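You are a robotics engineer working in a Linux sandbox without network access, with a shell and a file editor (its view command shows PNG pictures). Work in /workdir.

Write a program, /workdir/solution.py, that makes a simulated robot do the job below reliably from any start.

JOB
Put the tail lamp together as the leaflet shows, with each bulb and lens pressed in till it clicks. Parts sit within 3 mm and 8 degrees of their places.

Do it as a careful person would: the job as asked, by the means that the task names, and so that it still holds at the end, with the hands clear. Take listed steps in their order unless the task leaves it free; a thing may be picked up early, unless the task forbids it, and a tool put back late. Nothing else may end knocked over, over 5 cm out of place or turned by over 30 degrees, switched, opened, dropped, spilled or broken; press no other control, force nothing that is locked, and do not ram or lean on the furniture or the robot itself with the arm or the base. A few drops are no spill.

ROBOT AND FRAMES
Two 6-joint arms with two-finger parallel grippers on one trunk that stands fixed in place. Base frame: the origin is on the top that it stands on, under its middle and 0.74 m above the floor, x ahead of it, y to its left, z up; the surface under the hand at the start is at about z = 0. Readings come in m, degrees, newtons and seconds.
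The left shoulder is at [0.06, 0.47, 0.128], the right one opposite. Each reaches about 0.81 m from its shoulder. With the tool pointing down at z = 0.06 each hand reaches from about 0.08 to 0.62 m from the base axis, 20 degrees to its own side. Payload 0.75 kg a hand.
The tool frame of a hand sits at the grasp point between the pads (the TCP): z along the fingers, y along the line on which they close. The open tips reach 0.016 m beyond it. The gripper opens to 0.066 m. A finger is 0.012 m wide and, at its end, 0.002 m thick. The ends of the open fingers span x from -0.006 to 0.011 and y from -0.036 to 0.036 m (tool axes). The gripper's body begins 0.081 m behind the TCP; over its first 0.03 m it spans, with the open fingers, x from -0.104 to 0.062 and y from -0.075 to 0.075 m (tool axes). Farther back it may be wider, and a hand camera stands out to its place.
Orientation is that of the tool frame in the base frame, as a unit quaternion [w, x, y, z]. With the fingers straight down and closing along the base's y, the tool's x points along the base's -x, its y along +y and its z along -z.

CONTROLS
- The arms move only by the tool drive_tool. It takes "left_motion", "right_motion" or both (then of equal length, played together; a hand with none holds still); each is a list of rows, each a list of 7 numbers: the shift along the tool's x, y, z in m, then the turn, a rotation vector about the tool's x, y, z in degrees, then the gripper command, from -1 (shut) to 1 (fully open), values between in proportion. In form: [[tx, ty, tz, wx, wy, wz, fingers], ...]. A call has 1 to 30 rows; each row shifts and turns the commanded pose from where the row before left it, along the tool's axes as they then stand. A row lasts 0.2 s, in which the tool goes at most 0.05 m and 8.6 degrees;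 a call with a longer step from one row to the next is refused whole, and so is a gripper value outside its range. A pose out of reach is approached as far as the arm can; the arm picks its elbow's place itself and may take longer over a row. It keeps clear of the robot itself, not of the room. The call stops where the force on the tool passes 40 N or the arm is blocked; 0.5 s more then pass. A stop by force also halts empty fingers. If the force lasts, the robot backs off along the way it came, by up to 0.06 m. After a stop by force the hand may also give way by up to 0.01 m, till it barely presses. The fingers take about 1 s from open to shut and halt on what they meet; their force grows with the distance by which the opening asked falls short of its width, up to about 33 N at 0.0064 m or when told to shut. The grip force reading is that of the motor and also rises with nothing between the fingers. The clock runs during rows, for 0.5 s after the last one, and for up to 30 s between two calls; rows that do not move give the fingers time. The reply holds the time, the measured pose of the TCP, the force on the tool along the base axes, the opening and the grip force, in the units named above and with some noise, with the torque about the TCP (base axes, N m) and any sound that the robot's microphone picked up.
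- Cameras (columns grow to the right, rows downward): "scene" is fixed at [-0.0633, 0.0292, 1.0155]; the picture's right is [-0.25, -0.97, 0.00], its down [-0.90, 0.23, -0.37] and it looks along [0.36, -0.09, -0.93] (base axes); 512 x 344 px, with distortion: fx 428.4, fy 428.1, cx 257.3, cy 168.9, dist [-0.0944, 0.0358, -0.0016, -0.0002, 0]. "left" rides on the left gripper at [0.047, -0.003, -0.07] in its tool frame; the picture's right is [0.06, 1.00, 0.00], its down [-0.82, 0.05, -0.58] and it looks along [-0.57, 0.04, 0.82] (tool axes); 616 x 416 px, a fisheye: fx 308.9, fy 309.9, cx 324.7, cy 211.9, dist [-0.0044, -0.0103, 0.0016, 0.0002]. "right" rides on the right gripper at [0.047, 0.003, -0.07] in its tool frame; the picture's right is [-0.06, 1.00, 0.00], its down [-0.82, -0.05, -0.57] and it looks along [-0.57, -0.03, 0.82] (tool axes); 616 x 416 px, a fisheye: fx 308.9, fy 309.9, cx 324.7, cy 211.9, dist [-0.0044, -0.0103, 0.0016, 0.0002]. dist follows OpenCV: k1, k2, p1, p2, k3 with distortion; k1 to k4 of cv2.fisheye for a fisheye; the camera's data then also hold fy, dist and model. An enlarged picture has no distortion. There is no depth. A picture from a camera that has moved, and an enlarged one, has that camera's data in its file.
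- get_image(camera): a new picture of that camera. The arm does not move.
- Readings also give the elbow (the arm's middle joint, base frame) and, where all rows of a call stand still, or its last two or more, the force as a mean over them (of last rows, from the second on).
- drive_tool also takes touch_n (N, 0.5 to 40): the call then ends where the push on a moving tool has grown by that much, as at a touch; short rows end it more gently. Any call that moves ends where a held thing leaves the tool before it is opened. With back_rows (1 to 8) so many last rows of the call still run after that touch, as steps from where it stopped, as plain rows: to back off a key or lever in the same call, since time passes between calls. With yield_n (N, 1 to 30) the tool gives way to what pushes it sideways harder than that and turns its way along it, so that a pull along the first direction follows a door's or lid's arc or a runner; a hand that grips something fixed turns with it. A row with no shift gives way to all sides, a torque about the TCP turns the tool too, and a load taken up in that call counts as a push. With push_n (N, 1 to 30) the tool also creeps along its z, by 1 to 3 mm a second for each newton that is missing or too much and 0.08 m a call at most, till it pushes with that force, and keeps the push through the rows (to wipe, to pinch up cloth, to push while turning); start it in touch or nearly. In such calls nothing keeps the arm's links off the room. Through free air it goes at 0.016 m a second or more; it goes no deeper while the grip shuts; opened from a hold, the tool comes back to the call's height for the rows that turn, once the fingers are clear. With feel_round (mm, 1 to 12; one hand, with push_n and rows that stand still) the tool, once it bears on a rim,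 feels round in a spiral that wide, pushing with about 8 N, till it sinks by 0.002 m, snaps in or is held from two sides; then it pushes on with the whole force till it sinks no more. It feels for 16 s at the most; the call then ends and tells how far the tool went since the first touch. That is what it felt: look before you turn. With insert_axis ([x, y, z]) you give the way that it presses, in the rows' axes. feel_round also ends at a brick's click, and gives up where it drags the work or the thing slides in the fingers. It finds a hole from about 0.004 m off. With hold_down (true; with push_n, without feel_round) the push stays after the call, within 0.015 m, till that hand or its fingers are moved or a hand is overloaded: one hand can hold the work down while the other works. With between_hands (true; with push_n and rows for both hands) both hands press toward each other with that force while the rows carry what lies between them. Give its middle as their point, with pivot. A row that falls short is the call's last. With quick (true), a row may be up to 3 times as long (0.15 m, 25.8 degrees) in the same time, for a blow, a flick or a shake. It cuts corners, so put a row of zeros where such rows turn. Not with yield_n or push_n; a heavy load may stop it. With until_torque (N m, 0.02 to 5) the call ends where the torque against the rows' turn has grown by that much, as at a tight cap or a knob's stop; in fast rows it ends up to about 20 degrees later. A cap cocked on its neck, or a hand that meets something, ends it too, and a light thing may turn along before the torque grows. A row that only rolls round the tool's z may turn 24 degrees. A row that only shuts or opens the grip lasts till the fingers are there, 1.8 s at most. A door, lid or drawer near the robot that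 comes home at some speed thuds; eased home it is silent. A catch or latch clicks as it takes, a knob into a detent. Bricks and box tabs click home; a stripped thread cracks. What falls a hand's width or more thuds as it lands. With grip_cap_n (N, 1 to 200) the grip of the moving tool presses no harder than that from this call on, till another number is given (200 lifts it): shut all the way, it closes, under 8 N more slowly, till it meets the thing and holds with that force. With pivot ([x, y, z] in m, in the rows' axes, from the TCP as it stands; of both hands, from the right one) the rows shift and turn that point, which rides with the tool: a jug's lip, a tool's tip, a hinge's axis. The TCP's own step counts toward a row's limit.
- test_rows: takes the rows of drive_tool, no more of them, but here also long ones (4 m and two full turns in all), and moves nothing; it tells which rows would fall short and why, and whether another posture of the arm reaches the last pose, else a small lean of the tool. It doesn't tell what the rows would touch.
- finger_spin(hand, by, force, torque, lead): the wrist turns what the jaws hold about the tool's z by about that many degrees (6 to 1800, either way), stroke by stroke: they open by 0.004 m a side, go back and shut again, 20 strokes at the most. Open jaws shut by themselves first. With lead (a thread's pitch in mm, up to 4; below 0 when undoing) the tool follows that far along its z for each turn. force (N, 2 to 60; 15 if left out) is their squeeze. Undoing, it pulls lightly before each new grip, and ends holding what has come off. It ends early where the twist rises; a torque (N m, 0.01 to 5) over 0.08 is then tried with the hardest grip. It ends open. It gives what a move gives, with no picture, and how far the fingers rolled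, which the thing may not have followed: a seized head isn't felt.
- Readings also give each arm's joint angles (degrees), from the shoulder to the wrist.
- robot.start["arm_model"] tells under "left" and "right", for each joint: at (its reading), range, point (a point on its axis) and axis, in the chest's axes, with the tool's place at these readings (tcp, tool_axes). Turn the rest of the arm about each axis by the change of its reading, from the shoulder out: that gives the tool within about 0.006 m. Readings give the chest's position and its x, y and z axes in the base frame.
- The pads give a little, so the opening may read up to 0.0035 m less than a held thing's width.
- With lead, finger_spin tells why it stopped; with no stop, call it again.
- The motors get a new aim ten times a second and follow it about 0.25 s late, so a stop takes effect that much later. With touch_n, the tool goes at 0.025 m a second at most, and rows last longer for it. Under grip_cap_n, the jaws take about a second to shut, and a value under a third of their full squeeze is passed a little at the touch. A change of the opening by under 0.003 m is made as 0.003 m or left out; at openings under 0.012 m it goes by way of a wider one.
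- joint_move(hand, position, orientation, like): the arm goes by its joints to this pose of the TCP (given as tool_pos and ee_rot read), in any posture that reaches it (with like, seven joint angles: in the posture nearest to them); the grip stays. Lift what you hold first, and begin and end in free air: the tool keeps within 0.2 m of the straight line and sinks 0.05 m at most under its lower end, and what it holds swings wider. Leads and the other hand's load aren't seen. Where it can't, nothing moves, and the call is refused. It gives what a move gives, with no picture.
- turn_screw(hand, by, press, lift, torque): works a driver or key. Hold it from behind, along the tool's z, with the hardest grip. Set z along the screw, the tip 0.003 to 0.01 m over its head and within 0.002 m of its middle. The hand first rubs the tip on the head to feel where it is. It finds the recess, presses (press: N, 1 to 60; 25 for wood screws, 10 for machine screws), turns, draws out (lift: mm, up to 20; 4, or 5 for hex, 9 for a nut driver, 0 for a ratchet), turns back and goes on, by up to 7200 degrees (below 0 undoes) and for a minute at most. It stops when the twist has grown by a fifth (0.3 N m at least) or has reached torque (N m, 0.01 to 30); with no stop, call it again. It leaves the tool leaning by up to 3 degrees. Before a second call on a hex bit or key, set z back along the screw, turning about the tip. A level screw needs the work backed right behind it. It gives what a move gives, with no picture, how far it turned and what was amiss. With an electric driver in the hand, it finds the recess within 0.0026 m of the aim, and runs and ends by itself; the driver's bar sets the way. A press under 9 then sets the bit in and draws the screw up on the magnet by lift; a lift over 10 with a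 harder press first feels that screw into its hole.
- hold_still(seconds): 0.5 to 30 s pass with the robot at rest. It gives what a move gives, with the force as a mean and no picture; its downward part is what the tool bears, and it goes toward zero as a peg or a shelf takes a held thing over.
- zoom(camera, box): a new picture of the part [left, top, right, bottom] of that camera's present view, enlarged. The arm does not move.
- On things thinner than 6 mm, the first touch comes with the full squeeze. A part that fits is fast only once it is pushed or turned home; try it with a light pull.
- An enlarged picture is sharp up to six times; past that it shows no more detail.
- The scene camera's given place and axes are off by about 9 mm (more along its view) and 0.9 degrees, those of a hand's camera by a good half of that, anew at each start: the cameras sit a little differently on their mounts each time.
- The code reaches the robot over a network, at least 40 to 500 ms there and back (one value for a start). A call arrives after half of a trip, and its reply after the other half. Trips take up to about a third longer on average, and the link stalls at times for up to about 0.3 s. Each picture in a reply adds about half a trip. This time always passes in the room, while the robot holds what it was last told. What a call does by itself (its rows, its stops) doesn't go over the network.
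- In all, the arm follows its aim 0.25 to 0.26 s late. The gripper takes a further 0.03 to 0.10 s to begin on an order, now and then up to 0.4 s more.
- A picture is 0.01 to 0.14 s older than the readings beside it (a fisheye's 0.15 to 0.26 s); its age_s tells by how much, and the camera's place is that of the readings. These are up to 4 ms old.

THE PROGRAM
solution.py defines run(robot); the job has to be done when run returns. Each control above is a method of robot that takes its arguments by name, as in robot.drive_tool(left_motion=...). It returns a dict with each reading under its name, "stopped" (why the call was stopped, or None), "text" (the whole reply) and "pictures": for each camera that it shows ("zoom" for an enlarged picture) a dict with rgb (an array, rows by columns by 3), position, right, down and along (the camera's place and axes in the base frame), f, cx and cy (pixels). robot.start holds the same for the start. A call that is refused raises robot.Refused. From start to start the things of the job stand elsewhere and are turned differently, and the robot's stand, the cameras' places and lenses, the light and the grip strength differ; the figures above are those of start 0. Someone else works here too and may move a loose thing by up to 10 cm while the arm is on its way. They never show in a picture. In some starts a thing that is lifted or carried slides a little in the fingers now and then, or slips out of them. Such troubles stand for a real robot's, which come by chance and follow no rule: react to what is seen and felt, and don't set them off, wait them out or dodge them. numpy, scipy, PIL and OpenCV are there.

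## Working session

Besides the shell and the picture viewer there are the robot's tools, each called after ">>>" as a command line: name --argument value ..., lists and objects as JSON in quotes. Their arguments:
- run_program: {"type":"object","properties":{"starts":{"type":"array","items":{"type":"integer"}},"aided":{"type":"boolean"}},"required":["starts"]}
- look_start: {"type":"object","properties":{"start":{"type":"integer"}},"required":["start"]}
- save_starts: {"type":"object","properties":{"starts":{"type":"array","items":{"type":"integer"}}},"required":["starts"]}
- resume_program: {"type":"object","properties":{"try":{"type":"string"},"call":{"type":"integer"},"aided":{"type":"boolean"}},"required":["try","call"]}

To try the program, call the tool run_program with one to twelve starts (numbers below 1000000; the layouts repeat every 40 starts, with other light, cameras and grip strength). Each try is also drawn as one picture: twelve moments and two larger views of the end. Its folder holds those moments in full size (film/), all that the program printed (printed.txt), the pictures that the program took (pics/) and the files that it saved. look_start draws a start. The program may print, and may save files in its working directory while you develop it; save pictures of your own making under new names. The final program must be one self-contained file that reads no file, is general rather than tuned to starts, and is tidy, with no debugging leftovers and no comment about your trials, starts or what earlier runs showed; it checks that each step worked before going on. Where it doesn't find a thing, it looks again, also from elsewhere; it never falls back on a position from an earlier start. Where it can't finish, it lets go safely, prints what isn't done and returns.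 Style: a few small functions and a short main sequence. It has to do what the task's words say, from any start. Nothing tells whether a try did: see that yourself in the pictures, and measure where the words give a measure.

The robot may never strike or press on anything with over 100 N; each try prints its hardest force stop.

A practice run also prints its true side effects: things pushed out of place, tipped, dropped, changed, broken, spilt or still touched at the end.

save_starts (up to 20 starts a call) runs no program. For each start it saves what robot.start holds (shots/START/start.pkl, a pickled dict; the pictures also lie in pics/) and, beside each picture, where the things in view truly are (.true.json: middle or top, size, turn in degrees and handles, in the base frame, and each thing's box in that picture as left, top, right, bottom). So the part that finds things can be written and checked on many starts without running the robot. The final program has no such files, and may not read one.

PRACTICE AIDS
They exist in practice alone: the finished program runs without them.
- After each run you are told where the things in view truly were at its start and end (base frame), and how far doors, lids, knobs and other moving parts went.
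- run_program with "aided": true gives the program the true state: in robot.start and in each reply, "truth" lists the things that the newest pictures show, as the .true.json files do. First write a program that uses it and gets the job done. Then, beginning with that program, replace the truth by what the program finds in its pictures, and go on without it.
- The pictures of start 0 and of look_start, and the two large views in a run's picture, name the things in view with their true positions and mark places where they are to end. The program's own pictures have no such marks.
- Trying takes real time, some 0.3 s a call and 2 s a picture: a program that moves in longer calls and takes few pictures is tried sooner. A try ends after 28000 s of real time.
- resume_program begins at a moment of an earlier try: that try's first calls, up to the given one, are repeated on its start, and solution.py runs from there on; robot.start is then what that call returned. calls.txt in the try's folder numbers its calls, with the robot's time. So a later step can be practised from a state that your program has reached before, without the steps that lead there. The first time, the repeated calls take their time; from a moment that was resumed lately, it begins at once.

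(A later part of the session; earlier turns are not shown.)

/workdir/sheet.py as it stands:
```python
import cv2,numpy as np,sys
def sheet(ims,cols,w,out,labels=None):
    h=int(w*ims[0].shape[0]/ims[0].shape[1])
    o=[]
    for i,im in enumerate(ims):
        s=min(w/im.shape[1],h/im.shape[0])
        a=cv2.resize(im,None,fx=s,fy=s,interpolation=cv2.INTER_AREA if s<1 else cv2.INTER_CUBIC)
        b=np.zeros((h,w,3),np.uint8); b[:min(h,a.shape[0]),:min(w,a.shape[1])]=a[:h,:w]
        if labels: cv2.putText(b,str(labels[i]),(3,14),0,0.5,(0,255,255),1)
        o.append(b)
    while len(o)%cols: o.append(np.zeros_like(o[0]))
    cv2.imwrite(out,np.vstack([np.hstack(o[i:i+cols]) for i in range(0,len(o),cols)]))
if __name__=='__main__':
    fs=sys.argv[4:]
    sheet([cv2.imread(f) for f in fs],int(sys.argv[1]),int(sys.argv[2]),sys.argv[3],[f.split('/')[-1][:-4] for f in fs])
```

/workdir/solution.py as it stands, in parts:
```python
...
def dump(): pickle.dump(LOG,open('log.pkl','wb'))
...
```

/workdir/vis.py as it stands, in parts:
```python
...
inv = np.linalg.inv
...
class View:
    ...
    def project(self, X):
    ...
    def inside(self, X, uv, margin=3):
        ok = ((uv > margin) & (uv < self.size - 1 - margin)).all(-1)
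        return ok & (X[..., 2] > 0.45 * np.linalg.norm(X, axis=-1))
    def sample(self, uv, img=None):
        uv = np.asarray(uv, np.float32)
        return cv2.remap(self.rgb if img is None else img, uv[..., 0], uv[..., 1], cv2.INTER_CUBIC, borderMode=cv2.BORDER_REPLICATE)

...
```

View /workdir/v/a.png

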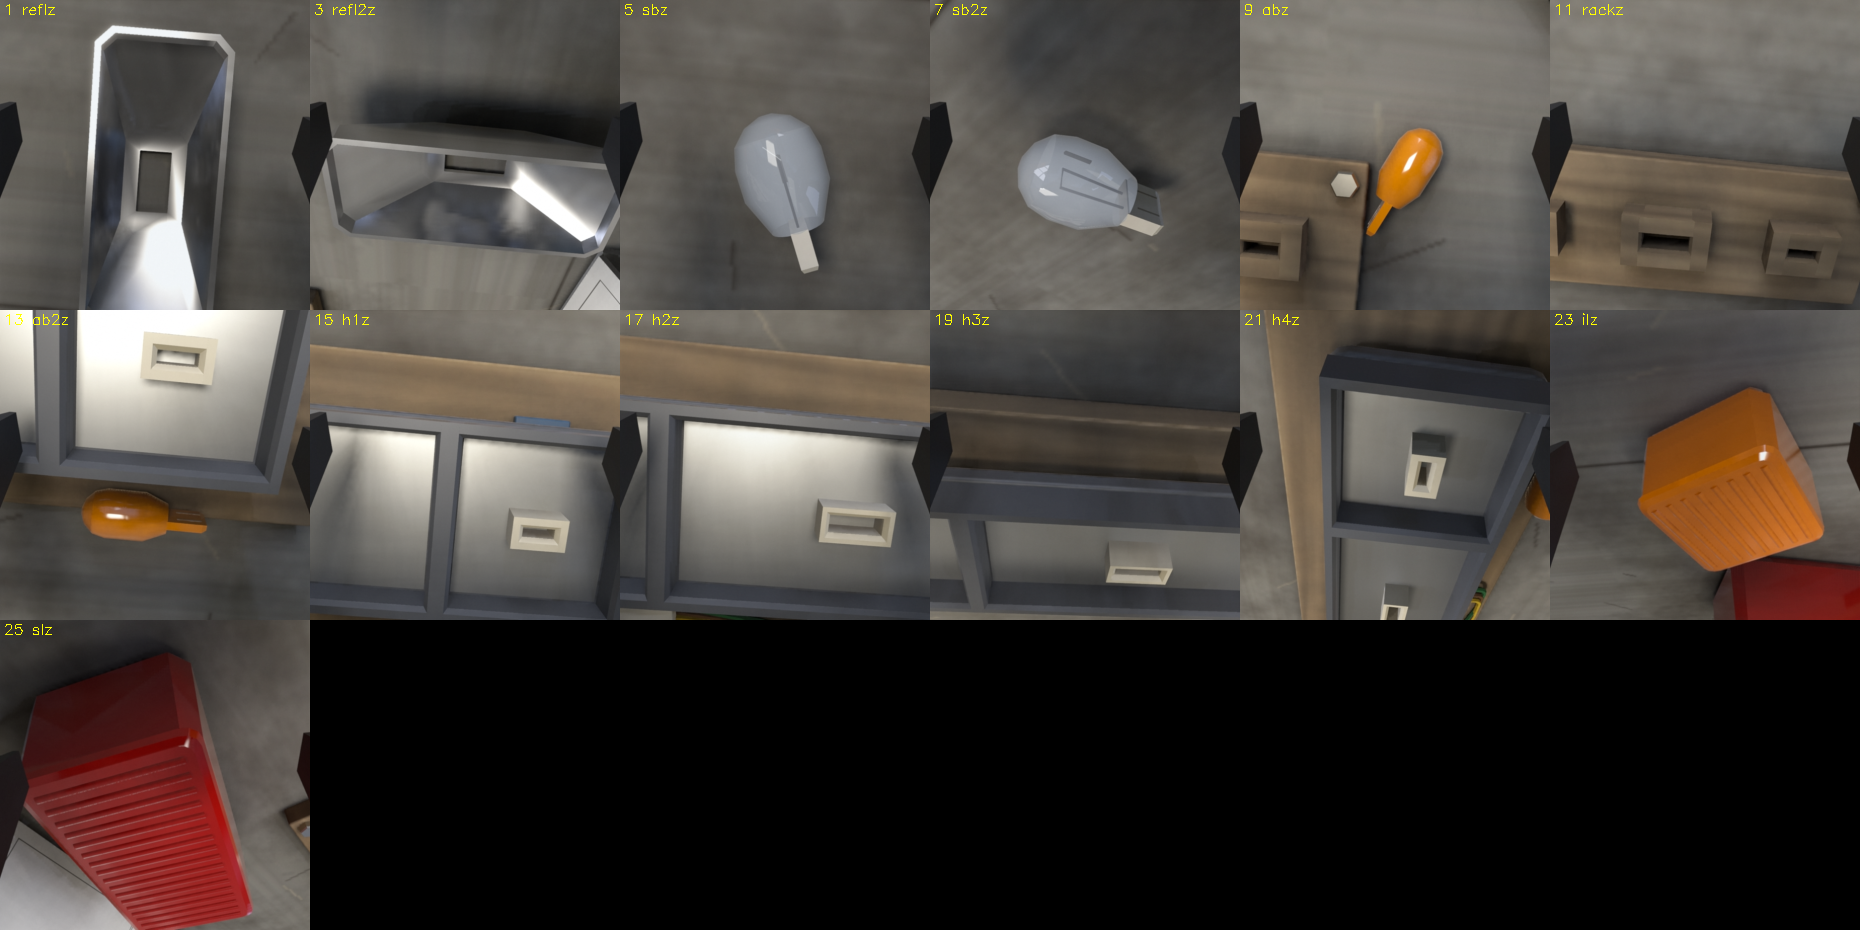

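```bash
cd /workdir && df -h . | tail -1; cat > t9.py <<'E'
import pickle,numpy as np,cv2
from sheet import sheet
L=pickle.load(open('runs/008_start0/log.pkl','rb'))
ims=[l['pic']['rgb'][...,::-1] for l in L]
g=lambda a:(255*(a/255.)**0.6).astype(np.uint8)
o=g(ims[8])[150:450,200:500]
sheet([g(ims[1]),g(ims[5]),cv2.resize(o,(616,616),interpolation=cv2.INTER_CUBIC)],3,616,'v/a.png')
print({k:v for k,v in L[1]['pic'].items() if k!='rgb'})
import json
S=pickle.load(open('shots/0/start.pkl','rb'))
print(S['arm_model']['left'])
E
python3 t9.py; ls runs/008_start0/pics runs/008_start0/film; cat runs/008_start0/pics/$(ls runs/008_start0/pics | grep json | sed -n 6p)
```

```text
/dev/vda        252G  1.8G   80G   3% /
{'position': array([0.2441, 0.0869, 0.2138]), 'right': array([-0.9983, -0.0338,  0.0463]), 'down': array([-0.0452,  0.9604, -0.2748]), 'along': array([-0.0352, -0.2765, -0.9604]), 'f': 635.4, 'cx': 307.0, 'cy': 286.1, 'age_s': 0.228}
{'at': [53.06, 25.12, 0.0, 49.45, 0.01, 106.73, 52.75], 'range': [[-175.0, 175.0], [-104.0, 70.0], [0.0, 0.0], [2.0, 178.0], [-175.0, 175.0], [-105.0, 126.0], [-175.0, 175.0]], 'point': [[0.06, 0.47, -0.048], [0.06, 0.47, 0.0], [0.06, 0.47, 0.0], [0.1689, 0.3251, 0.2464], [0.2848, 0.171, 0.2996], [0.3427, 0.0939, 0.3262], [0.3413, 0.0958, 0.2214]], 'axis': [[0.0, 0.0, -1.0], [0.7993, 0.6009, 0.0], [0.0, 0.0, 0.0], [0.7993, 0.6009, 0.0], [-0.5793, 0.7705, -0.266], [0.7993, 0.6009, -0.0001], [0.0138, -0.0182, 0.9997]], 'slides': [False, False, False, False, False, False, False], 'tcp': [0.34, 0.0976, 0.1265], 'tool_axes': [[-0.9999, 0.0046, 0.0131], [0.0049, 0.9998, 0.0181], [-0.013, 0.0182, -0.9998]]}
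runs/008_start0/film:
00_0s.png
01_11s.png
02_23s.png
03_28s.png
04_40s.png
05_52s.png
06_63s.png
07_74s.png
08_85s.png
09_91s.png
10_101s.png
11_104s.png

runs/008_start0/pics:
000_left.json
000_left.png
000_right.json
000_right.png
000_scene.json
000_scene.png
064_left.json
064_left.png
065_zoom.json
065_zoom.png
069_left.json
069_left.png
070_zoom.json
070_zoom.png
074_left.json
074_left.png
075_zoom.json
075_zoom.png
078_left.json
078_left.png
079_zoom.json
079_zoom.png
081_zoom.json
081_zoom.png
102_right.json
102_right.png
103_left.json
103_left.png
104_scene.json
104_scene.png
{"position": [0.2437, 0.0868, 0.2139], "right": [-0.9981, -0.0334, 0.0511], "down": [-0.0463, 0.96, -0.2762], "along": [-0.0399, -0.278, -0.9597], "f": 308.9, "cx": 324.7, "cy": 211.9, "fy": 309.9, "dist": [-0.0044, -0.0103, 0.0016, 0.0002], "model": "fisheye", "age_s": 0.241}
```

View /workdir/v/a.png

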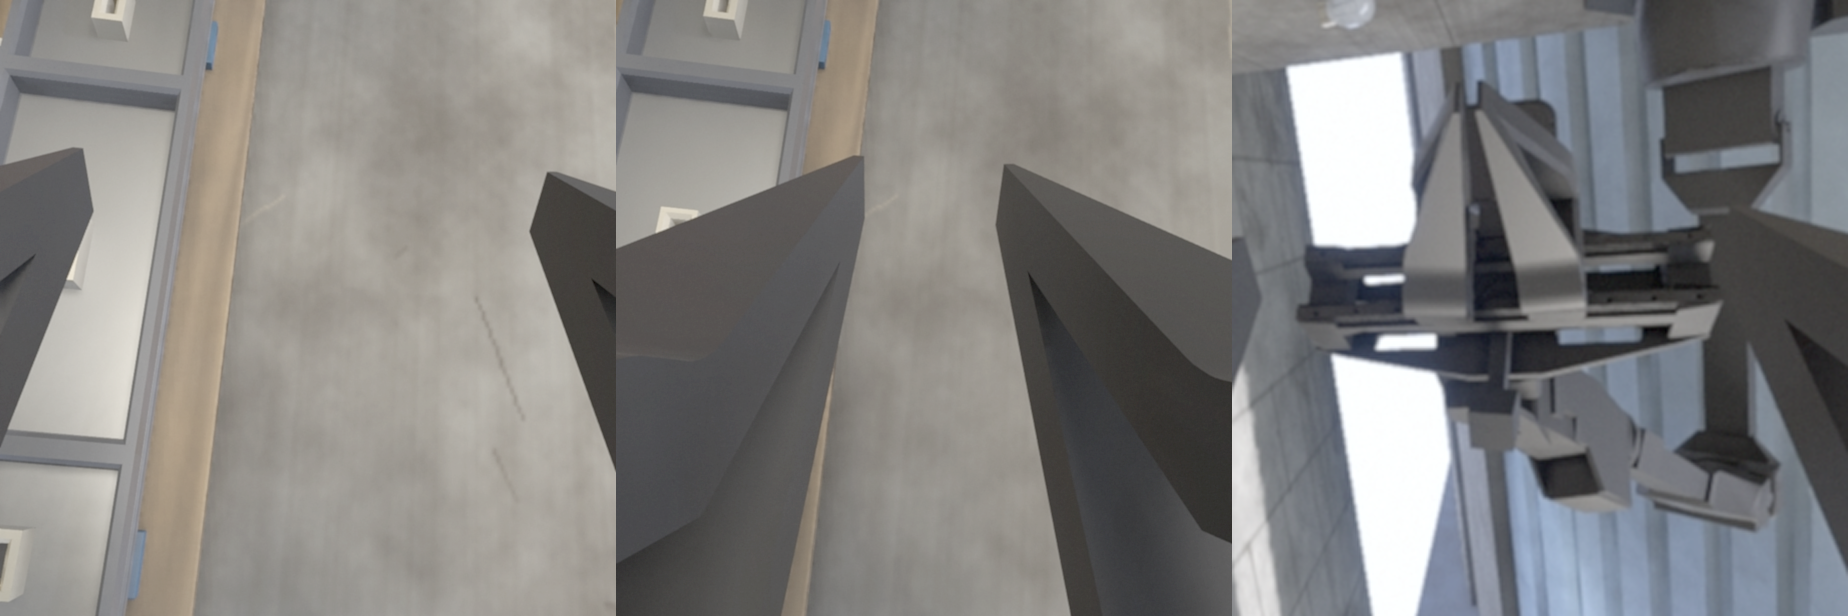

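```bash
mkdir -p /workdir/src /workdir/old && cd /workdir && mv t[1-8].py HP*.pkl cal.pkl old/ && cat > src/a_geom.py <<'E'
"""Puts the tail lamp together: reflector, stop bulb, amber bulbs, stop lens, indicator lenses.

Lengths are in mm, angles in degrees, and poses are 4 x 4 matrices in the base frame.
"""
from collections import namedtuple

import cv2
import numpy as np
from numpy.linalg import inv, norm
from scipy.optimize import least_squares
from scipy.spatial import ConvexHull
from scipy.spatial.transform import Rotation


# ---------------------------------------------------------------- geometry

def frame(rot=np.eye(3), pos=(0, 0, 0)):
    pose = np.eye(4)
    pose[:3, :3], pose[:3, 3] = rot, pos
    return pose


def shift(x=0, y=0, z=0):
    return frame(pos=(x, y, z))


def turn(axis, angle):
    i, j = {'x': (1, 2), 'y': (2, 0), 'z': (0, 1)}[axis]
    pose = np.eye(4)
    pose[i, i] = pose[j, j] = np.cos(np.radians(angle))
    pose[j, i] = np.sin(np.radians(angle))
    pose[i, j] = -pose[j, i]
    return pose


def twist(v):
    """The pose given by a shift and a rotation vector."""
    return frame(Rotation.from_rotvec(v[3:], degrees=True).as_matrix(), v[:3])


def untwist(pose):
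    return np.r_[pose[:3, 3], Rotation.from_matrix(pose[:3, :3]).as_rotvec(degrees=True)]


def apply(pose, points):
    return np.asarray(points) @ pose[:3, :3].T + pose[:3, 3]


def unit(v):
    return v / (norm(v, axis=-1, keepdims=True) + 1e-12)


def heading(v):
    return np.degrees(np.arctan2(v[1], v[0]))


DOWN = turn('y', 180)
E
cat > src/d_arm0.py <<'E'


LOW = np.array([-170, -100, 10, -170, 15, -172])
HIGH = np.array([170, 67, 172, 170, 122, 172])
FRICTION = np.array([0.3, 0.42, 0.4, 0.25, 0.2, 0.25])

def camera_pose(picture):
    u, _, vt = np.linalg.svd(np.array([picture['right'], picture['down'], picture['along']]).T)
    return frame(u @ vt, np.array(picture['position']) * 1000)

class Arm:
    def __init__(self, robot, name):
        self.robot, self.name, self.side = robot, name, 1 if name == 'left' else -1
        self.zero, self.fingers = np.zeros(6), 1.0
        self.note(robot.start)
        self.given_mount = inv(self.fk(self.read)) @ camera_pose(robot.start['pictures'][name])

    def links(self, q):
        upper = shift(60, 470 * self.side, 128) @ turn('z', -self.side * q[0]) @ turn('y', q[1])
        fore = upper @ shift(60, 0, 300) @ turn('y', q[2])
        wrist = fore @ shift(z=300) @ turn('z', -self.side * q[3]) @ turn('y', q[4])
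        return upper, fore, wrist, wrist @ turn('z', -self.side * q[5]) @ shift(z=199.7)

    def fk(self, q):
        return self.links(q)[3]

    def ik(self, tool):
        x, y, z = apply(tool, (0, 0, -199.7)) - (60, 470 * self.side, 128)
        upper = np.hypot(60, 300)
        bend = np.arccos(np.clip((x * x + y * y + z * z - upper ** 2 - 300 ** 2) / (600 * upper), -1, 1))
        pitch = np.arctan2(np.hypot(x, y), z) - np.arctan2(300 * np.sin(bend), upper + 300 * np.cos(bend))
        swing, (pitch, bend, crank) = heading((x, y)), np.degrees([pitch, bend, np.arctan2(60, 300)])
        rest = turn('y', -pitch - bend) @ turn('z', -swing) @ tool
        roll, tip, spin = Rotation.from_matrix(rest[:3, :3]).as_euler('ZYZ', degrees=True)
        return np.array([-self.side * swing, pitch - crank, bend + crank, -self.side * roll, tip, -self.side * spin])

    def jacobian(self, q):
        upper, fore, wrist, tool = self.links(q)
        axes = np.array([(0, 0, -self.side), upper[:3, 1], fore[:3, 1], -self.side * fore[:3, 2], wrist[:3, 1], -self.side * tool[:3, 2]])
        pivots = np.array([link[:3, 3] for link in (upper, upper, fore, wrist, wrist, wrist)])
        return np.hstack([np.cross(axes, tool[:3, 3] - pivots), axes])

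    def note(self, reply):
        self.reply = reply
        w, *xyz = reply[self.name + '_ee_rot']
        self.read = self.ik(frame(Rotation.from_quat([*xyz, w]).as_matrix(), np.array(reply[self.name + '_tool_pos']) * 1000))
        self.gap = reply[self.name + '_finger_gap'] * 1000

    def sync(self, q=None):
        self.aim = self.read.copy() if q is None else q
        pose = self.fk(self.aim)
        *xyz, w = Rotation.from_matrix(pose[:3, :3]).as_quat().tolist()
        self.note(self.robot.joint_move(hand=self.name, position=(pose[:3, 3] / 1000).tolist(), orientation=[w, *xyz], like=np.insert(self.aim, 2, 0).tolist()))

    def rows(self, aims):
        rows = []
        for aim in aims:
            step = untwist(inv(self.fk(self.aim)) @ self.fk(aim))
            rows.append([*(step[:3] / 1000).tolist(), *step[3:].tolist(), self.fingers])
            self.aim = aim
        return rows

    def between(self, a, b):
        for count in range(1, 200):
            path = np.linspace(a, b, count + 1)
            steps = np.array([untwist(inv(self.fk(p)) @ self.fk(q)) for p, q in zip(path, path[1:])])
            if norm(steps[:, :3], axis=1).max() < 42 and norm(steps[:, 3:], axis=1).max() < 7.6:
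                return list(path[1:])
E
cat > exp.py <<'E'


import pickle
np.set_printoptions(precision=2,suppress=True,linewidth=170)
def run(robot):
    A=[Arm(robot,n) for n in ('left','right')]; rec=[]
    rng=np.random.default_rng(int(robot.start['left_tool_pos'][0]*1e4))
    def both(paths,rest=2):
        n=max(map(len,paths))+rest
        R={a.name+'_motion':a.rows(list(p)+[p[-1]]*(n-len(p))) for a,p in zip(A,paths)}
        for i in range(0,n,30):
            r=robot.drive_tool(**{k:v[i:i+30] for k,v in R.items()})
            if r['stopped']: print(r['stopped'])
        for a in A: a.note(r)
    for a in A:
        a.sync(); print(robot.start[a.name+'_tool_pos'],a.read-a.aim,a.reply['time_s'])
    both([a.between(a.aim,a.ik(shift(200,a.side*250,200)@DOWN)) for a in A])
    for g in (1,-.3):
        for a in A: a.fingers=g
        both([[a.aim] for a in A],6)
        for a in A: robot.zoom(camera=a.name,box=[165,70,485,390]); rec.append(('finger',a.name,a.gap))
    for i in range(10):
        Q=[]
        for a in A:
            while 1:
                T=shift(rng.uniform(120,280),a.side*rng.uniform(170,280),rng.uniform(130,220))@turn('z',rng.uniform(0,360))@turn('y',rng.uniform(-55,55))@DOWN
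                q=a.ik(T); w=a.links(q)[2][:3,3]
                if (q>LOW).all() and (q<HIGH).all() and w[1]*a.side>170 and w[0]<330: break
            Q.append(q)
        both([a.between(a.aim,q) for a,q in zip(A,Q)],0)
        for s in (1,-1):
            d=rng.choice([-1,1],(2,6)) if s==1 else d
            both([[q-s*e*1.0,q-s*e*2.,q-s*e*2,q-s*e*1.0,q] for q,e in zip(Q,d)])
            for a,e in zip(A,d): rec.append(('sag',a.name,a.aim.copy(),a.read.copy(),s*e))
    pickle.dump(rec,open('rec.pkl','wb'))
E
cat src/a_geom.py src/d_arm0.py exp.py > solution.py; python3 -c "
import solution as S,pickle
class R: start=pickle.load(open('shots/0/start.pkl','rb'))
for n in ('left','right'):
  a=S.Arm(R,n); print(a.read,R.start[n+'_joint angles'],a.given_mount,S.untwist(S.inv(a.fk(a.read))@a.fk(a.ik(a.fk(a.read)))))"
```

```text
[ 53.07  24.95  49.71   0.02 106.65  52.73] [53.1, 25.1, 0.0, 49.5, 0.0, 106.7, 52.7] [[  0.06  -0.82  -0.57  46.26]
 [  1.     0.05   0.04  -2.91]
 [ -0.    -0.57   0.82 -69.82]
 [  0.     0.     0.     1.  ]] [ 0.  0.  0. -0.  0.  0.]
[ 50.26   8.13  67.61  -0.15 105.33  49.99] [50.2, 8.2, 0.0, 67.5, 0.0, 105.4, 49.9] [[ -0.06  -0.82  -0.57  46.39]
 [  1.    -0.05  -0.03   2.36]
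 [ -0.    -0.57   0.82 -69.78]
 [  0.     0.     0.     1.  ]] [ 0.  0.  0. -0.  0. -0.]
```

>>> run_program --starts '[0,1,2,3,4,5,6,7,8,9,10,11]'

```text
start 0: the program ran to its end; ended at 87 s after 41 calls; force stops 0; side effects: none; picture: runs/009_start0/film.png
truly, at the start (base frame, m): lamp reflector middle [0.437, 0.269, 0.013], turned -179.0 degrees; stop bulb middle [0.346, 0.402, 0.013], turned 33.0 degrees; amber bulb middle [0.362, 0.114, 0.018], turned 89.0 degrees; amber bulb middle [0.202, 0.365, 0.008], turned -26.0 degrees; stop lens middle [0.403, -0.166, 0.023], turned 73.0 degrees; indicator lens middle [0.284, -0.21, 0.02], turned 115.0 degrees; indicator lens middle [0.218, -0.321, 0.02], turned 151.0 degrees; leaflet middle [0.569, 0.014, 0.133], turned -91.0 degrees
truly, at the end (base frame, m): lamp reflector middle [0.437, 0.269, 0.013], turned -179.0 degrees; stop bulb middle [0.346, 0.402, 0.013], turned 33.0 degrees; amber bulb middle [0.362, 0.114, 0.018], turned 89.0 degrees; amber bulb middle [0.202, 0.365, 0.008], turned -26.0 degrees; stop lens middle [0.403, -0.166, 0.023], turned 73.0 degrees; indicator lens middle [0.285, -0.21, 0.02], turned 116.0 degrees; indicator lens middle [0.218, -0.321, 0.02], turned 151.0 degrees; leaflet middle [0.569, 0.014, 0.133], turned -91.0 degrees
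[0.3398, 0.0977, 0.2544] [ 0.04  0.52 -0.02 -0.1   0.01  0.01] 1.0
[0.309, -0.1713, 0.2907] [-0.04  0.21  0.18  0.12  0.01 -0.01] 2.1

start 1: the program ran to its end; ended at 89 s after 40 calls; force stops 0; side effects: none; picture: runs/009_start1/film.png
truly, at the start (base frame, m): lamp reflector middle [0.384, 0.334, 0.013], turned -135.0 degrees; stop bulb middle [0.071, 0.261, 0.013], turned 142.0 degrees; amber bulb middle [0.389, 0.236, 0.008], turned 72.0 degrees; amber bulb middle [0.158, 0.066, 0.008], turned 4.0 degrees; stop lens middle [0.199, -0.352, 0.023], turned -149.0 degrees; indicator lens middle [0.472, -0.3, 0.02], turned 79.0 degrees; indicator lens middle [0.108, 0.0, 0.02], turned 34.0 degrees; leaflet middle [0.544, 0.023, 0.133], turned -95.0 degrees
truly, at the end (base frame, m): lamp reflector middle [0.384, 0.334, 0.013], turned -135.0 degrees; stop bulb middle [0.071, 0.261, 0.013], turned 142.0 degrees; amber bulb middle [0.389, 0.236, 0.008], turned 72.0 degrees; amber bulb middle [0.158, 0.066, 0.008], turned 4.0 degrees; stop lens middle [0.199, -0.352, 0.023], turned -149.0 degrees; indicator lens middle [0.472, -0.3, 0.02], turned 79.0 degrees; indicator lens middle [0.108, 0.0, 0.02], turned 34.0 degrees; leaflet middle [0.544, 0.023, 0.133], turned -95.0 degrees
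[0.3451, 0.2358, 0.2191] [ 0.06  0.22  0.17 -0.12  0.    0.06] 0.8
[0.3475, -0.0572, 0.2167] [ 0.05  0.38  0.21  0.09 -0.11  0.07] 1.6
stopped in row 6 (right hand): the arm was blocked (upper arm on something outside); the commanded pose is now the measured one

start 2: the program ran to its end; ended at 96 s after 41 calls; force stops 0; side effects: none; picture: runs/009_start2/film.png
truly, at the start (base frame, m): lamp reflector middle [0.124, 0.259, 0.013], turned -47.0 degrees; stop bulb middle [0.381, 0.427, 0.013], turned -87.0 degrees; amber bulb middle [0.409, 0.197, 0.008], turned -39.0 degrees; amber bulb middle [0.425, 0.048, 0.008], turned 122.0 degrees; stop lens middle [0.409, -0.332, 0.023], turned 54.0 degrees; indicator lens middle [0.426, -0.042, 0.02], turned -73.0 degrees; indicator lens middle [0.272, -0.356, 0.02], turned -158.0 degrees; leaflet middle [0.578, 0.058, 0.133], turned -91.0 degrees
truly, at the end (base frame, m): lamp reflector middle [0.124, 0.259, 0.013], turned -47.0 degrees; stop bulb middle [0.381, 0.427, 0.013], turned -87.0 degrees; amber bulb middle [0.409, 0.197, 0.008], turned -39.0 degrees; amber bulb middle [0.425, 0.048, 0.008], turned 122.0 degrees; stop lens middle [0.409, -0.332, 0.023], turned 54.0 degrees; indicator lens middle [0.426, -0.042, 0.02], turned -73.0 degrees; indicator lens middle [0.272, -0.356, 0.02], turned -158.0 degrees
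[0.3343, 0.1121, 0.2176] [ 0.03  0.46 -0.03 -0.01  0.14  0.03] 0.8
[0.3603, -0.2108, 0.219] [0.01 0.32 0.07 0.05 0.02 0.01] 1.6

start 3: the program ran to its end; ended at 103 s after 43 calls; force stops 0; side effects: none; picture: runs/009_start3/film.png
truly, at the start (base frame, m): lamp reflector middle [0.322, 0.253, 0.013], turned -108.0 degrees; stop bulb middle [0.119, 0.071, 0.013], turned -80.0 degrees; amber bulb middle [0.117, 0.315, 0.008], turned -167.0 degrees; amber bulb middle [0.38, 0.039, 0.008], turned -137.0 degrees; stop lens middle [0.131, -0.113, 0.023], turned 82.0 degrees; indicator lens middle [0.318, -0.264, 0.02], turned 22.0 degrees; indicator lens middle [0.185, -0.362, 0.02], turned -116.0 degrees; leaflet middle [0.528, -0.009, 0.133], turned -89.0 degrees
truly, at the end (base frame, m): lamp reflector middle [0.322, 0.253, 0.013], turned -108.0 degrees; stop bulb middle [0.119, 0.071, 0.013], turned -80.0 degrees; amber bulb middle [0.117, 0.315, 0.008], turned -167.0 degrees; amber bulb middle [0.38, 0.039, 0.008], turned -137.0 degrees; stop lens middle [0.131, -0.113, 0.023], turned 82.0 degrees; indicator lens middle [0.318, -0.264, 0.02], turned 22.0 degrees; indicator lens middle [0.185, -0.362, 0.02], turned -116.0 degrees; leaflet middle [0.528, -0.009, 0.133], turned -89.0 degrees
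[0.3057, 0.1789, 0.2648] [ 0.04  0.26  0.07 -0.14  0.    0.02] 0.8
[0.3415, -0.0813, 0.2172] [-0.02  0.31  0.28  0.07 -0.11 -0.13] 1.7

start 4: the program ran to its end; ended at 88 s after 40 calls; force stops 0; side effects: none; picture: runs/009_start4/film.png
truly, at the start (base frame, m): lamp reflector middle [0.303, 0.197, 0.013], turned -91.0 degrees; stop bulb middle [0.186, 0.281, 0.013], turned 17.0 degrees; amber bulb middle [0.186, 0.189, 0.008], turned 39.0 degrees; amber bulb middle [0.231, 0.177, 0.008], turned 125.0 degrees; stop lens middle [0.261, -0.309, 0.023], turned 133.0 degrees; indicator lens middle [0.036, -0.161, 0.02], turned -20.0 degrees; indicator lens middle [0.14, -0.298, 0.02], turned -167.0 degrees; leaflet middle [0.471, -0.014, 0.133], turned -93.0 degrees
truly, at the end (base frame, m): lamp reflector middle [0.303, 0.197, 0.013], turned -91.0 degrees; stop bulb middle [0.186, 0.281, 0.013], turned 17.0 degrees; amber bulb middle [0.186, 0.189, 0.008], turned 39.0 degrees; amber bulb middle [0.231, 0.177, 0.008], turned 125.0 degrees; stop lens middle [0.261, -0.309, 0.023], turned 133.0 degrees; indicator lens middle [0.036, -0.161, 0.02], turned -20.0 degrees; indicator lens middle [0.14, -0.298, 0.02], turned -167.0 degrees; leaflet middle [0.471, -0.014, 0.133], turned -93.0 degrees
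[0.3451, 0.0714, 0.2172] [ 0.03  0.34  0.49 -0.06 -0.16 -0.1 ] 0.8
[0.3369, -0.2465, 0.2199] [0.01 0.27 0.09 0.04 0.06 0.01] 1.6

start 5: the program ran to its end; ended at 71 s after 44 calls; force stops 0; side effects: none; picture: runs/009_start5/film.png
truly, at the start (base frame, m): lamp reflector middle [0.416, 0.255, 0.013], turned 90.0 degrees; stop bulb middle [0.198, 0.369, 0.014], turned 61.0 degrees; amber bulb middle [0.399, 0.375, 0.008], turned 126.0 degrees; amber bulb middle [0.346, 0.25, 0.008], turned 154.0 degrees; stop lens middle [0.3, -0.248, 0.023], turned -122.0 degrees; indicator lens middle [0.416, -0.162, 0.02], turned -155.0 degrees; indicator lens middle [0.082, -0.244, 0.02], turned -179.0 degrees; leaflet middle [0.571, 0.051, 0.133], turned -90.0 degrees
truly, at the end (base frame, m): lamp reflector middle [0.416, 0.255, 0.013], turned 90.0 degrees; stop bulb middle [0.198, 0.369, 0.014], turned 61.0 degrees; amber bulb middle [0.399, 0.375, 0.008], turned 126.0 degrees; amber bulb middle [0.346, 0.25, 0.008], turned 154.0 degrees; stop lens middle [0.3, -0.248, 0.023], turned -122.0 degrees; indicator lens middle [0.416, -0.162, 0.02], turned -155.0 degrees; indicator lens middle [0.082, -0.244, 0.02], turned -179.0 degrees
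[0.3172, 0.1564, 0.2183] [-0.06  0.3   0.17  0.12 -0.07 -0.06] 0.8
[0.3311, -0.1192, 0.2476] [-0.11  0.4   0.12  0.22 -0.06 -0.07] 1.6
stopped in row 19 (right hand): the arm was blocked (upper arm on something outside); the commanded pose is now the measured one
stopped in row 4 (right hand): the arm was blocked (upper arm on something outside); the commanded pose is now the measured one
stopped in row 10 (right hand): the arm was blocked (upper arm on something outside); the commanded pose is now the measured one
stopped in row 2 (right hand): the arm was blocked (upper arm on something outside); the commanded pose is now the measured one
stopped in row 6 (right hand): the arm was blocked (upper arm on something outside); the commanded pose is now the measured one

start 6: the program ran to its end; ended at 73 s after 41 calls; force stops 1, the hardest at 40 N; side effects: none; picture: runs/009_start6/film.png
truly, at the start (base frame, m): lamp reflector middle [0.404, -0.013, 0.013], turned 151.0 degrees; stop bulb middle [0.15, 0.165, 0.013], turned 176.0 degrees; amber bulb middle [0.336, 0.317, 0.008], turned 126.0 degrees; amber bulb middle [0.364, 0.212, 0.008], turned 16.0 degrees; stop lens middle [0.12, -0.066, 0.023], turned -114.0 degrees; indicator lens middle [0.273, -0.278, 0.02], turned 162.0 degrees; indicator lens middle [0.403, -0.243, 0.02], turned 160.0 degrees; leaflet middle [0.576, 0.036, 0.133], turned -89.0 degrees
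truly, at the end (base frame, m): lamp reflector middle [0.404, -0.013, 0.013], turned 151.0 degrees; stop bulb middle [0.15, 0.165, 0.013], turned 176.0 degrees; amber bulb middle [0.336, 0.317, 0.008], turned 126.0 degrees; amber bulb middle [0.364, 0.212, 0.008], turned 16.0 degrees; stop lens middle [0.12, -0.066, 0.023], turned -114.0 degrees; indicator lens middle [0.273, -0.278, 0.02], turned 162.0 degrees; indicator lens middle [0.403, -0.243, 0.02], turned 160.0 degrees; leaflet middle [0.576, 0.036, 0.133], turned -89.0 degrees
[0.3301, 0.1248, 0.2178] [ 0.04  0.37  0.17 -0.03 -0.13  0.04] 0.9
[0.3155, -0.1576, 0.2581] [-0.03  0.39 -0.01  0.04  0.1  -0.14] 1.9
stopped in row 17 (right hand): the arm was blocked (upper arm on something outside); the commanded pose is now the measured one
stopped in row 6 (left hand): the arm was blocked (arm near the robot's body); the commanded pose is now the measured one
stopped in row 2 (right hand): the force on the tool passed its limit at 40 N (the readings are from after the stop); the commanded pose is now the measured one

start 7: the program ran to its end; ended at 80 s after 40 calls; force stops 0; side effects: none; picture: runs/009_start7/film.png
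truly, at the start (base frame, m): lamp reflector middle [0.38, 0.308, 0.013], turned -46.0 degrees; stop bulb middle [0.124, -0.101, 0.013], turned -167.0 degrees; amber bulb middle [0.212, 0.381, 0.008], turned -23.0 degrees; amber bulb middle [0.085, -0.004, 0.008], turned 50.0 degrees; stop lens middle [0.242, -0.254, 0.023], turned 59.0 degrees; indicator lens middle [0.24, -0.448, 0.02], turned 87.0 degrees; indicator lens middle [0.006, -0.173, 0.02], turned -63.0 degrees; leaflet middle [0.507, -0.04, 0.133], turned -87.0 degrees
truly, at the end (base frame, m): lamp reflector middle [0.38, 0.308, 0.013], turned -46.0 degrees; stop bulb middle [0.124, -0.101, 0.013], turned -167.0 degrees; amber bulb middle [0.212, 0.381, 0.008], turned -23.0 degrees; amber bulb middle [0.085, -0.004, 0.008], turned 50.0 degrees; stop lens middle [0.242, -0.254, 0.023], turned 59.0 degrees; indicator lens middle [0.24, -0.448, 0.02], turned 87.0 degrees; indicator lens middle [0.006, -0.173, 0.02], turned -63.0 degrees; leaflet middle [0.507, -0.04, 0.133], turned -87.0 degrees
[0.3594, 0.2127, 0.2185] [ 0.01  0.25  0.32 -0.11 -0.17  0.01] 0.8
[0.2766, -0.0792, 0.2725] [-0.04  0.2   0.33 -0.01 -0.27  0.07] 1.7
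stopped in row 1 (right hand): the arm was blocked (upper arm on something outside); the commanded pose is now the measured one

start 8: the program ran to its end; ended at 73 s after 41 calls; force stops 0; side effects: none; picture: runs/009_start8/film.png
truly, at the start (base frame, m): lamp reflector middle [0.238, 0.452, 0.013], turned 158.0 degrees; stop bulb middle [0.337, 0.262, 0.013], turned 104.0 degrees; amber bulb middle [0.358, 0.19, 0.008], turned 148.0 degrees; amber bulb middle [0.494, 0.222, 0.008], turned -22.0 degrees; stop lens middle [0.12, -0.119, 0.023], turned -139.0 degrees; indicator lens middle [0.091, -0.264, 0.02], turned 75.0 degrees; indicator lens middle [0.278, -0.3, 0.02], turned 142.0 degrees; leaflet middle [0.54, -0.05, 0.133], turned -102.0 degrees
truly, at the end (base frame, m): lamp reflector middle [0.238, 0.452, 0.013], turned 158.0 degrees; stop bulb middle [0.337, 0.262, 0.013], turned 104.0 degrees; amber bulb middle [0.358, 0.19, 0.008], turned 148.0 degrees; amber bulb middle [0.494, 0.222, 0.008], turned -22.0 degrees; stop lens middle [0.12, -0.119, 0.023], turned -139.0 degrees; indicator lens middle [0.065, -0.204, 0.02], turned 99.0 degrees; indicator lens middle [0.278, -0.3, 0.02], turned 142.0 degrees; leaflet middle [0.54, -0.05, 0.133], turned -102.0 degrees
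[0.4106, 0.2996, 0.2188] [ 0.07  0.34  0.04 -0.1  -0.07  0.19] 0.9
[0.2812, -0.0534, 0.2172] [-0.01  0.44  0.15  0.03  0.08 -0.01] 1.8
stopped in row 10 (right hand): the arm was blocked (upper arm on something outside); the commanded pose is now the measured one
stopped in row 5 (right hand): the arm was blocked (upper arm on something outside); the commanded pose is now the measured one

start 9: the program ran to its end; ended at 88 s after 40 calls; force stops 0; side effects: none; picture: runs/009_start9/film.png
truly, at the start (base frame, m): lamp reflector middle [0.304, 0.209, 0.013], turned 35.0 degrees; stop bulb middle [0.368, -0.031, 0.013], turned 30.0 degrees; amber bulb middle [0.204, 0.168, 0.015], turned -126.0 degrees; amber bulb middle [0.214, 0.102, 0.018], turned 68.0 degrees; stop lens middle [0.296, -0.252, 0.023], turned -87.0 degrees; indicator lens middle [0.043, -0.15, 0.02], turned -120.0 degrees; indicator lens middle [0.181, -0.224, 0.02], turned 86.0 degrees; leaflet middle [0.533, -0.023, 0.133], turned -90.0 degrees
truly, at the end (base frame, m): lamp reflector middle [0.304, 0.209, 0.013], turned 35.0 degrees; stop bulb middle [0.368, -0.031, 0.013], turned 30.0 degrees; amber bulb middle [0.204, 0.168, 0.015], turned -126.0 degrees; amber bulb middle [0.214, 0.102, 0.018], turned 68.0 degrees; stop lens middle [0.296, -0.252, 0.023], turned -87.0 degrees; indicator lens middle [0.043, -0.15, 0.02], turned -120.0 degrees; indicator lens middle [0.181, -0.224, 0.02], turned 86.0 degrees; leaflet middle [0.533, -0.023, 0.133], turned -90.0 degrees
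[0.3434, 0.0775, 0.2167] [-0.03  0.38  0.13  0.01  0.06 -0.03] 1.0
[0.3486, -0.2291, 0.2194] [ 0.    0.24  0.25 -0.04 -0.01  0.12] 2.1
stopped in row 5 (right hand): the arm was blocked (upper arm on something outside); the commanded pose is now the measured one

start 10: the program ran to its end; ended at 74 s after 40 calls; force stops 1, the hardest at 40 N; side effects: none; picture: runs/009_start10/film.png
truly, at the start (base frame, m): lamp reflector middle [0.37, 0.295, 0.013], turned -40.0 degrees; stop bulb middle [0.072, 0.106, 0.013], turned 152.0 degrees; amber bulb middle [0.193, 0.06, 0.008], turned 114.0 degrees; amber bulb middle [0.265, 0.356, 0.008], turned 80.0 degrees; stop lens middle [0.337, -0.192, 0.023], turned 29.0 degrees; indicator lens middle [0.128, -0.025, 0.02], turned -85.0 degrees; indicator lens middle [0.056, -0.264, 0.02], turned -178.0 degrees; leaflet middle [0.576, 0.111, 0.133], turned -92.0 degrees
truly, at the end (base frame, m): lamp reflector middle [0.37, 0.295, 0.013], turned -40.0 degrees; stop bulb middle [0.072, 0.106, 0.013], turned 152.0 degrees; amber bulb middle [0.193, 0.06, 0.008], turned 114.0 degrees; amber bulb middle [0.265, 0.356, 0.008], turned 80.0 degrees; stop lens middle [0.337, -0.192, 0.023], turned 29.0 degrees; indicator lens middle [0.128, -0.025, 0.02], turned -85.0 degrees; indicator lens middle [0.056, -0.264, 0.02], turned -178.0 degrees; leaflet middle [0.576, 0.111, 0.133], turned -92.0 degrees
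[0.3305, 0.1241, 0.2468] [-0.03  0.39  0.22  0.06 -0.13 -0.02] 0.8
[0.3252, -0.135, 0.2177] [ 0.01  0.34  0.07 -0.03 -0.    0.01] 1.6
stopped in row 19 (right hand): the force on the tool passed its limit at 40 N (the readings are from after the stop); the commanded pose is now the measured one
stopped in row 4 (right hand): the arm was blocked (upper arm on something outside); the commanded pose is now the measured one
stopped in row 3 (right hand): the arm was blocked (upper arm on something outside); the commanded pose is now the measured one
stopped in row 4 (right hand): the arm was blocked (upper arm on something outside); the commanded pose is now the measured one
stopped in row 4 (right hand): the arm was blocked (upper arm on something outside); the commanded pose is now the measured one

start 11: the program ran to its end; ended at 104 s after 43 calls; force stops 0; side effects: none; picture: runs/009_start11/film.png
truly, at the start (base frame, m): lamp reflector middle [0.436, 0.283, 0.013], turned 154.0 degrees; stop bulb middle [0.093, 0.219, 0.013], turned -45.0 degrees; amber bulb middle [0.413, 0.012, 0.008], turned 170.0 degrees; amber bulb middle [0.305, 0.267, 0.008], turned 97.0 degrees; stop lens middle [0.367, -0.207, 0.023], turned 126.0 degrees; indicator lens middle [0.099, -0.148, 0.02], turned 1.0 degrees; indicator lens middle [0.184, -0.273, 0.02], turned 158.0 degrees; leaflet middle [0.571, 0.012, 0.133], turned -92.0 degrees
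truly, at the end (base frame, m): lamp reflector middle [0.436, 0.283, 0.013], turned 154.0 degrees; stop bulb middle [0.093, 0.219, 0.013], turned -45.0 degrees; amber bulb middle [0.413, 0.012, 0.008], turned 170.0 degrees; amber bulb middle [0.305, 0.267, 0.008], turned 97.0 degrees; stop lens middle [0.367, -0.207, 0.023], turned 126.0 degrees; indicator lens middle [0.099, -0.148, 0.02], turned 1.0 degrees; indicator lens middle [0.184, -0.273, 0.02], turned 158.0 degrees; leaflet middle [0.571, 0.012, 0.133], turned -92.0 degrees
[0.281, 0.0672, 0.274] [-0.01  0.3   0.3  -0.02 -0.09 -0.02] 0.8
[0.3519, -0.2238, 0.2189] [ 0.    0.34 -0.05 -0.03  0.03  0.  ] 1.6
stopped in row 4 (right hand): the arm was blocked (upper arm on something outside); the commanded pose is now the measured one
stopped in row 28 (right hand): the arm was blocked (upper arm on something outside); the commanded pose is now the measured one
stopped in row 4 (right hand): the arm was blocked (upper arm on something outside); the commanded pose is now the measured one
```

```bash
cd /workdir && cat runs/009_start5/calls.txt | head -30; python3 - <<'E'
import pickle,numpy as np
np.set_printoptions(precision=1,suppress=True,linewidth=170)
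for s in (5,10,11,8):
  R=pickle.load(open(f'runs/009_start{s}/rec.pkl','rb'))
  for r in R:
    if r[0]=='sag' and r[1]=='right' and r[4][0]>0: print(s,r[2],r[3]-r[2])
E
```

```text
1 0.8 s joint_move
2 1.6 s joint_move
3 3.8 s drive_tool
4 5.8 s drive_tool
5 5.9 s zoom
6 6.0 s zoom
7 8.7 s drive_tool
8 8.8 s zoom
9 8.9 s zoom
10 13.2 s drive_tool
11 14.2 s drive_tool
12 16.2 s drive_tool
13 18.3 s drive_tool
14 25.0 s drive_tool
15 26.6 s drive_tool
16 27.6 s drive_tool
17 29.6 s drive_tool
18 30.6 s drive_tool
19 32.6 s drive_tool
20 34.6 s drive_tool
21 37.5 s drive_tool
22 39.5 s drive_tool
23 41.5 s drive_tool
24 42.7 s drive_tool
25 43.5 s drive_tool
26 44.8 s drive_tool
27 47.4 s drive_tool
28 49.0 s drive_tool
29 50.0 s drive_tool
30 52.0 s drive_tool
5 [  78.5  -30.1  120.9   -4.6   76.4 -159.9] [-12.    8.5  -3.7   1.2   4.1  91.4]
5 [ 78.2 -17.7 111.8  -3.7  86.6 101.7] [-26.9  -2.3   8.   16.9  -9.6  73.5]
5 [ 98.3  -9.7 114.7 -30.2 109.9 137.3] [-48.3  -6.4   4.7  47.  -29.5  38.2]
5 [ 67.  -11.1 112.1   5.7  81.2  68.4] [-38.3 -18.4  38.   60.3 -46.6   8.8]
5 [ 53.1 -26.7 127.8  22.4  65.5 118.3] [-22.2  -4.6  25.3  49.8 -38.3 -31.9]
5 [  71.   -27.6  131.9  -25.    67.6 -104.6] [-40.2  -1.4  19.   84.  -42.5 117.6]
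5 [  56.3   -0.9  103.5    2.5   81.  -146.6] [-22.3 -28.6  48.6  49.2 -57.3 169.1]
5 [ 25.3 -20.  125.3  42.3  76.5  82.1] [ 10.5  -8.1  24.3  -8.1 -54.   25.7]
5 [  61.6   -9.   114.2  -16.5   57.  -136. ] [-32.9 -19.9  42.2  76.6 -26.7 146.8]
5 [ 73.6 -26.5 129.1  -0.6  72.8   6.7] [-47.7  -3.1  26.4  59.3 -43.   18.8]
10 [ 44.7 -28.1 136.5  46.   64.8 -90.5] [ 0.1  3.7  0.5 -0.6  0.5  1. ]
10 [ 80.  -32.9 147.5 -46.1  42.   73.8] [ -34.9    8.8  -10.5   81.4   21.3 -143.5]
10 [ 75.2 -17.9 127.9 -53.   66.5  96.7] [ -29.6   -6.1    8.7   86.4   -7.1 -158.6]
10 [ 62.   -3.8 100.   -7.4 100.6 155.8] [ -16.7  -20.5   37.5   36.2  -43.8 -197.8]
10 [ 53.7 -33.5 128.4   3.7  69.3 -13.3] [  -0.4   36.3  -17.3    9.8   12.9 -161.9]
10 [ 37.9 -35.7 142.4  30.8  51.4 -59.5] [  15.6   38.7  -32.7  -17.6   31.3 -115.5]
10 [ 67.1 -10.7 110.1 -20.9  96.4 -53.1] [ -12.9   14.     0.1   32.8  -14.9 -122.2]
10 [  54.1   -3.9  117.3   12.    88.2 -152.7] [  2.1   6.8  -7.   -0.1  -5.  -22.1]
10 [ 38.8 -30.4 145.2  44.6  37.6 112. ] [ -3.1  21.2  -8.2  27.8  13.5 -43.8]
10 [ 58.3 -12.7 112.5   1.9  78.1 138.4] [ -2.    5.1  -2.9   9.6  -9.2 -27.2]
11 [ 71.3 -14.4 113.1 -24.8  78.5 -94.3] [-0.   0.9  0.   0.2  0.1  0.4]
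11 [ 69.7  -9.9 116.5   3.5  84.4  17.1] [-0.3  1.  -0.   0.3 -0.1 -0.3]
11 [ 77.9  -6.2 119.5 -32.5  88.1 -53.1] [-3.6  2.2 -2.3  7.7  1.4  7.3]
11 [ 76.7 -10.  111.8 -25.7  83.8 104.3] [-4.4  1.5 -1.1  5.3  0.5  8.5]
11 [ 50.8 -20.5 130.8  29.7  64.  -84.3] [-0.8 -1.5  4.8  5.2 -7.5  8. ]
11 [  44.4   -1.1   97.     7.4   93.  -140.3] [-9.4 -3.9  8.9  8.  -4.2  9.7]
11 [ 52.8 -26.4 124.3  17.2  80.5  94.1] [ -6.4   4.3   0.1   7.4  -4.8 -17.8]
11 [ 28.8 -21.5 126.1  29.5  74.5  87.7] [  0.9  10.5  -2.5   7.7  -4.1 -17.1]
11 [  69.3  -18.9  128.9  -11.8   63.4 -118.9] [ -3.2   4.5   1.8   3.8 -14.9 -13.6]
11 [ 43.6 -26.  135.9  46.7  61.3  90.9] [ -2.2  10.4  -0.4   9.4   1.8 -22.7]
8 [ 83.8 -12.7 126.8 -38.2  80.5 116.7] [ -7.2  -1.1  -2.8  10.7   0.7 -16.3]
8 [ 65.2 -36.1 146.2  12.2  36.7 -20.5] [  2.4  15.2 -12.9 -12.1  31.1  47.2]
8 [  45.9   -4.3  120.6   39.2   73.2 -111.6] [-10.9   3.3   7.5  -6.3   2.5  37. ]
8 [ 89.8 -32.3 132.6 -44.1  68.   81.7] [ -41.7   31.4   -9.4   63.3   20.  -108.1]
8 [ 66.5 -20.4 133.7 -27.4  61.2 -96.3] [ -9.8  27.9   1.8  33.1  19.7 -78.6]
8 [ 81.8  -4.2 122.2 -55.7  76.5 -65. ] [ -5.5   2.1  11.3  58.9 -12.3 -85.9]
8 [ 71.9  -5.3 115.7  -9.4  69.5  91.4] [   4.4    7.    18.6   15.3   -2.6 -198.2]
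8 [ 71.5 -47.1 143.6   4.5  44.2  -7.1] [   3.2   48.7   -8.8    2.4   22.6 -102.5]
8 [ 69.2  -9.7 117.2 -34.7  58.5  74.2] [   7.3   11.2   18.1   41.4    5.7 -178.2]
8 [ 49.8   2.  108.6  11.6  87.1  31.7] [  26.7   -1.9   28.3   -4.8  -24.6 -135.3]
```

View /workdir/runs/009_start5/film.png

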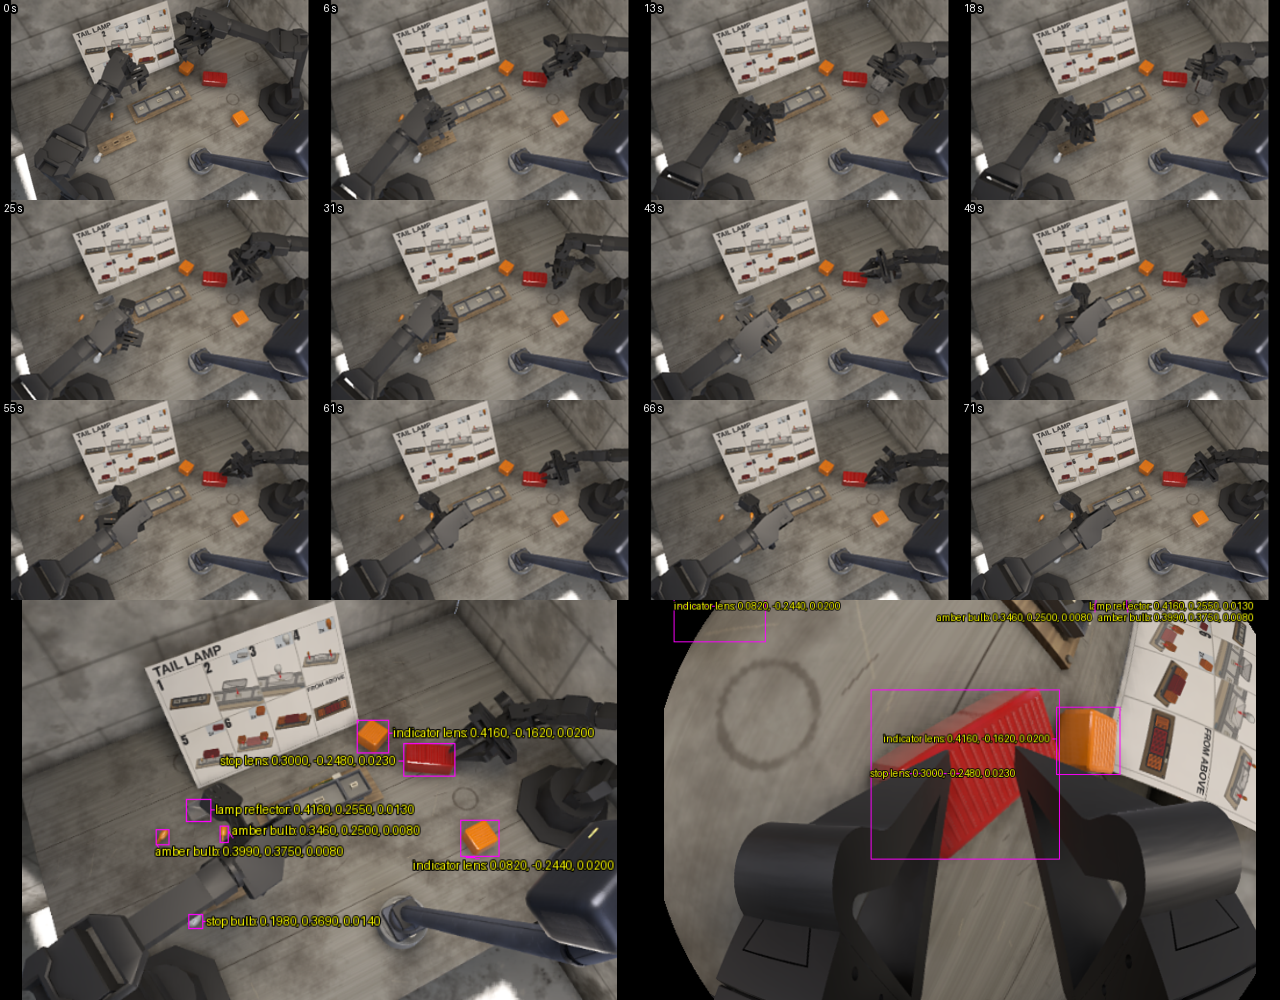

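```bash
cd /workdir && cat > t9.py <<'E'
import pickle,numpy as np,cv2
from sheet import sheet
from vis import *
ims=[]
ids=[0,1,2,3,4,5,6,7,8,9,10,11]
for s in ids:
    S=pickle.load(open(f'shots/{s}/start.pkl','rb')); v=View(S['pictures']['scene'])
    xs=np.arange(.85,-.25,-.003); ys=np.arange(.8,-.8,-.003)
    P=np.stack([*np.meshgrid(xs,ys,indexing='ij'),np.zeros((len(xs),len(ys)))],-1)
    X=apply(inv(v.T),P); uv=v.project(X); im=v.sample(uv)*v.inside(X,uv,0)[...,None]
    im=(255*(np.clip(im,0,255)/200)**0.7).clip(0,255).astype(np.uint8)[...,::-1].copy()
    for y in (.6,-.6,-.7): c=int((.8-y)/.003); im[::6,c]=(0,255,0)
    for x in (.6,.7,0): c=int((.85-x)/.003); im[c,::6]=(0,255,0)
    ims.append(im)
sheet(ims,4,480,'v/a.png',ids)
E
python3 t9.py
```

```text
(no output)
```

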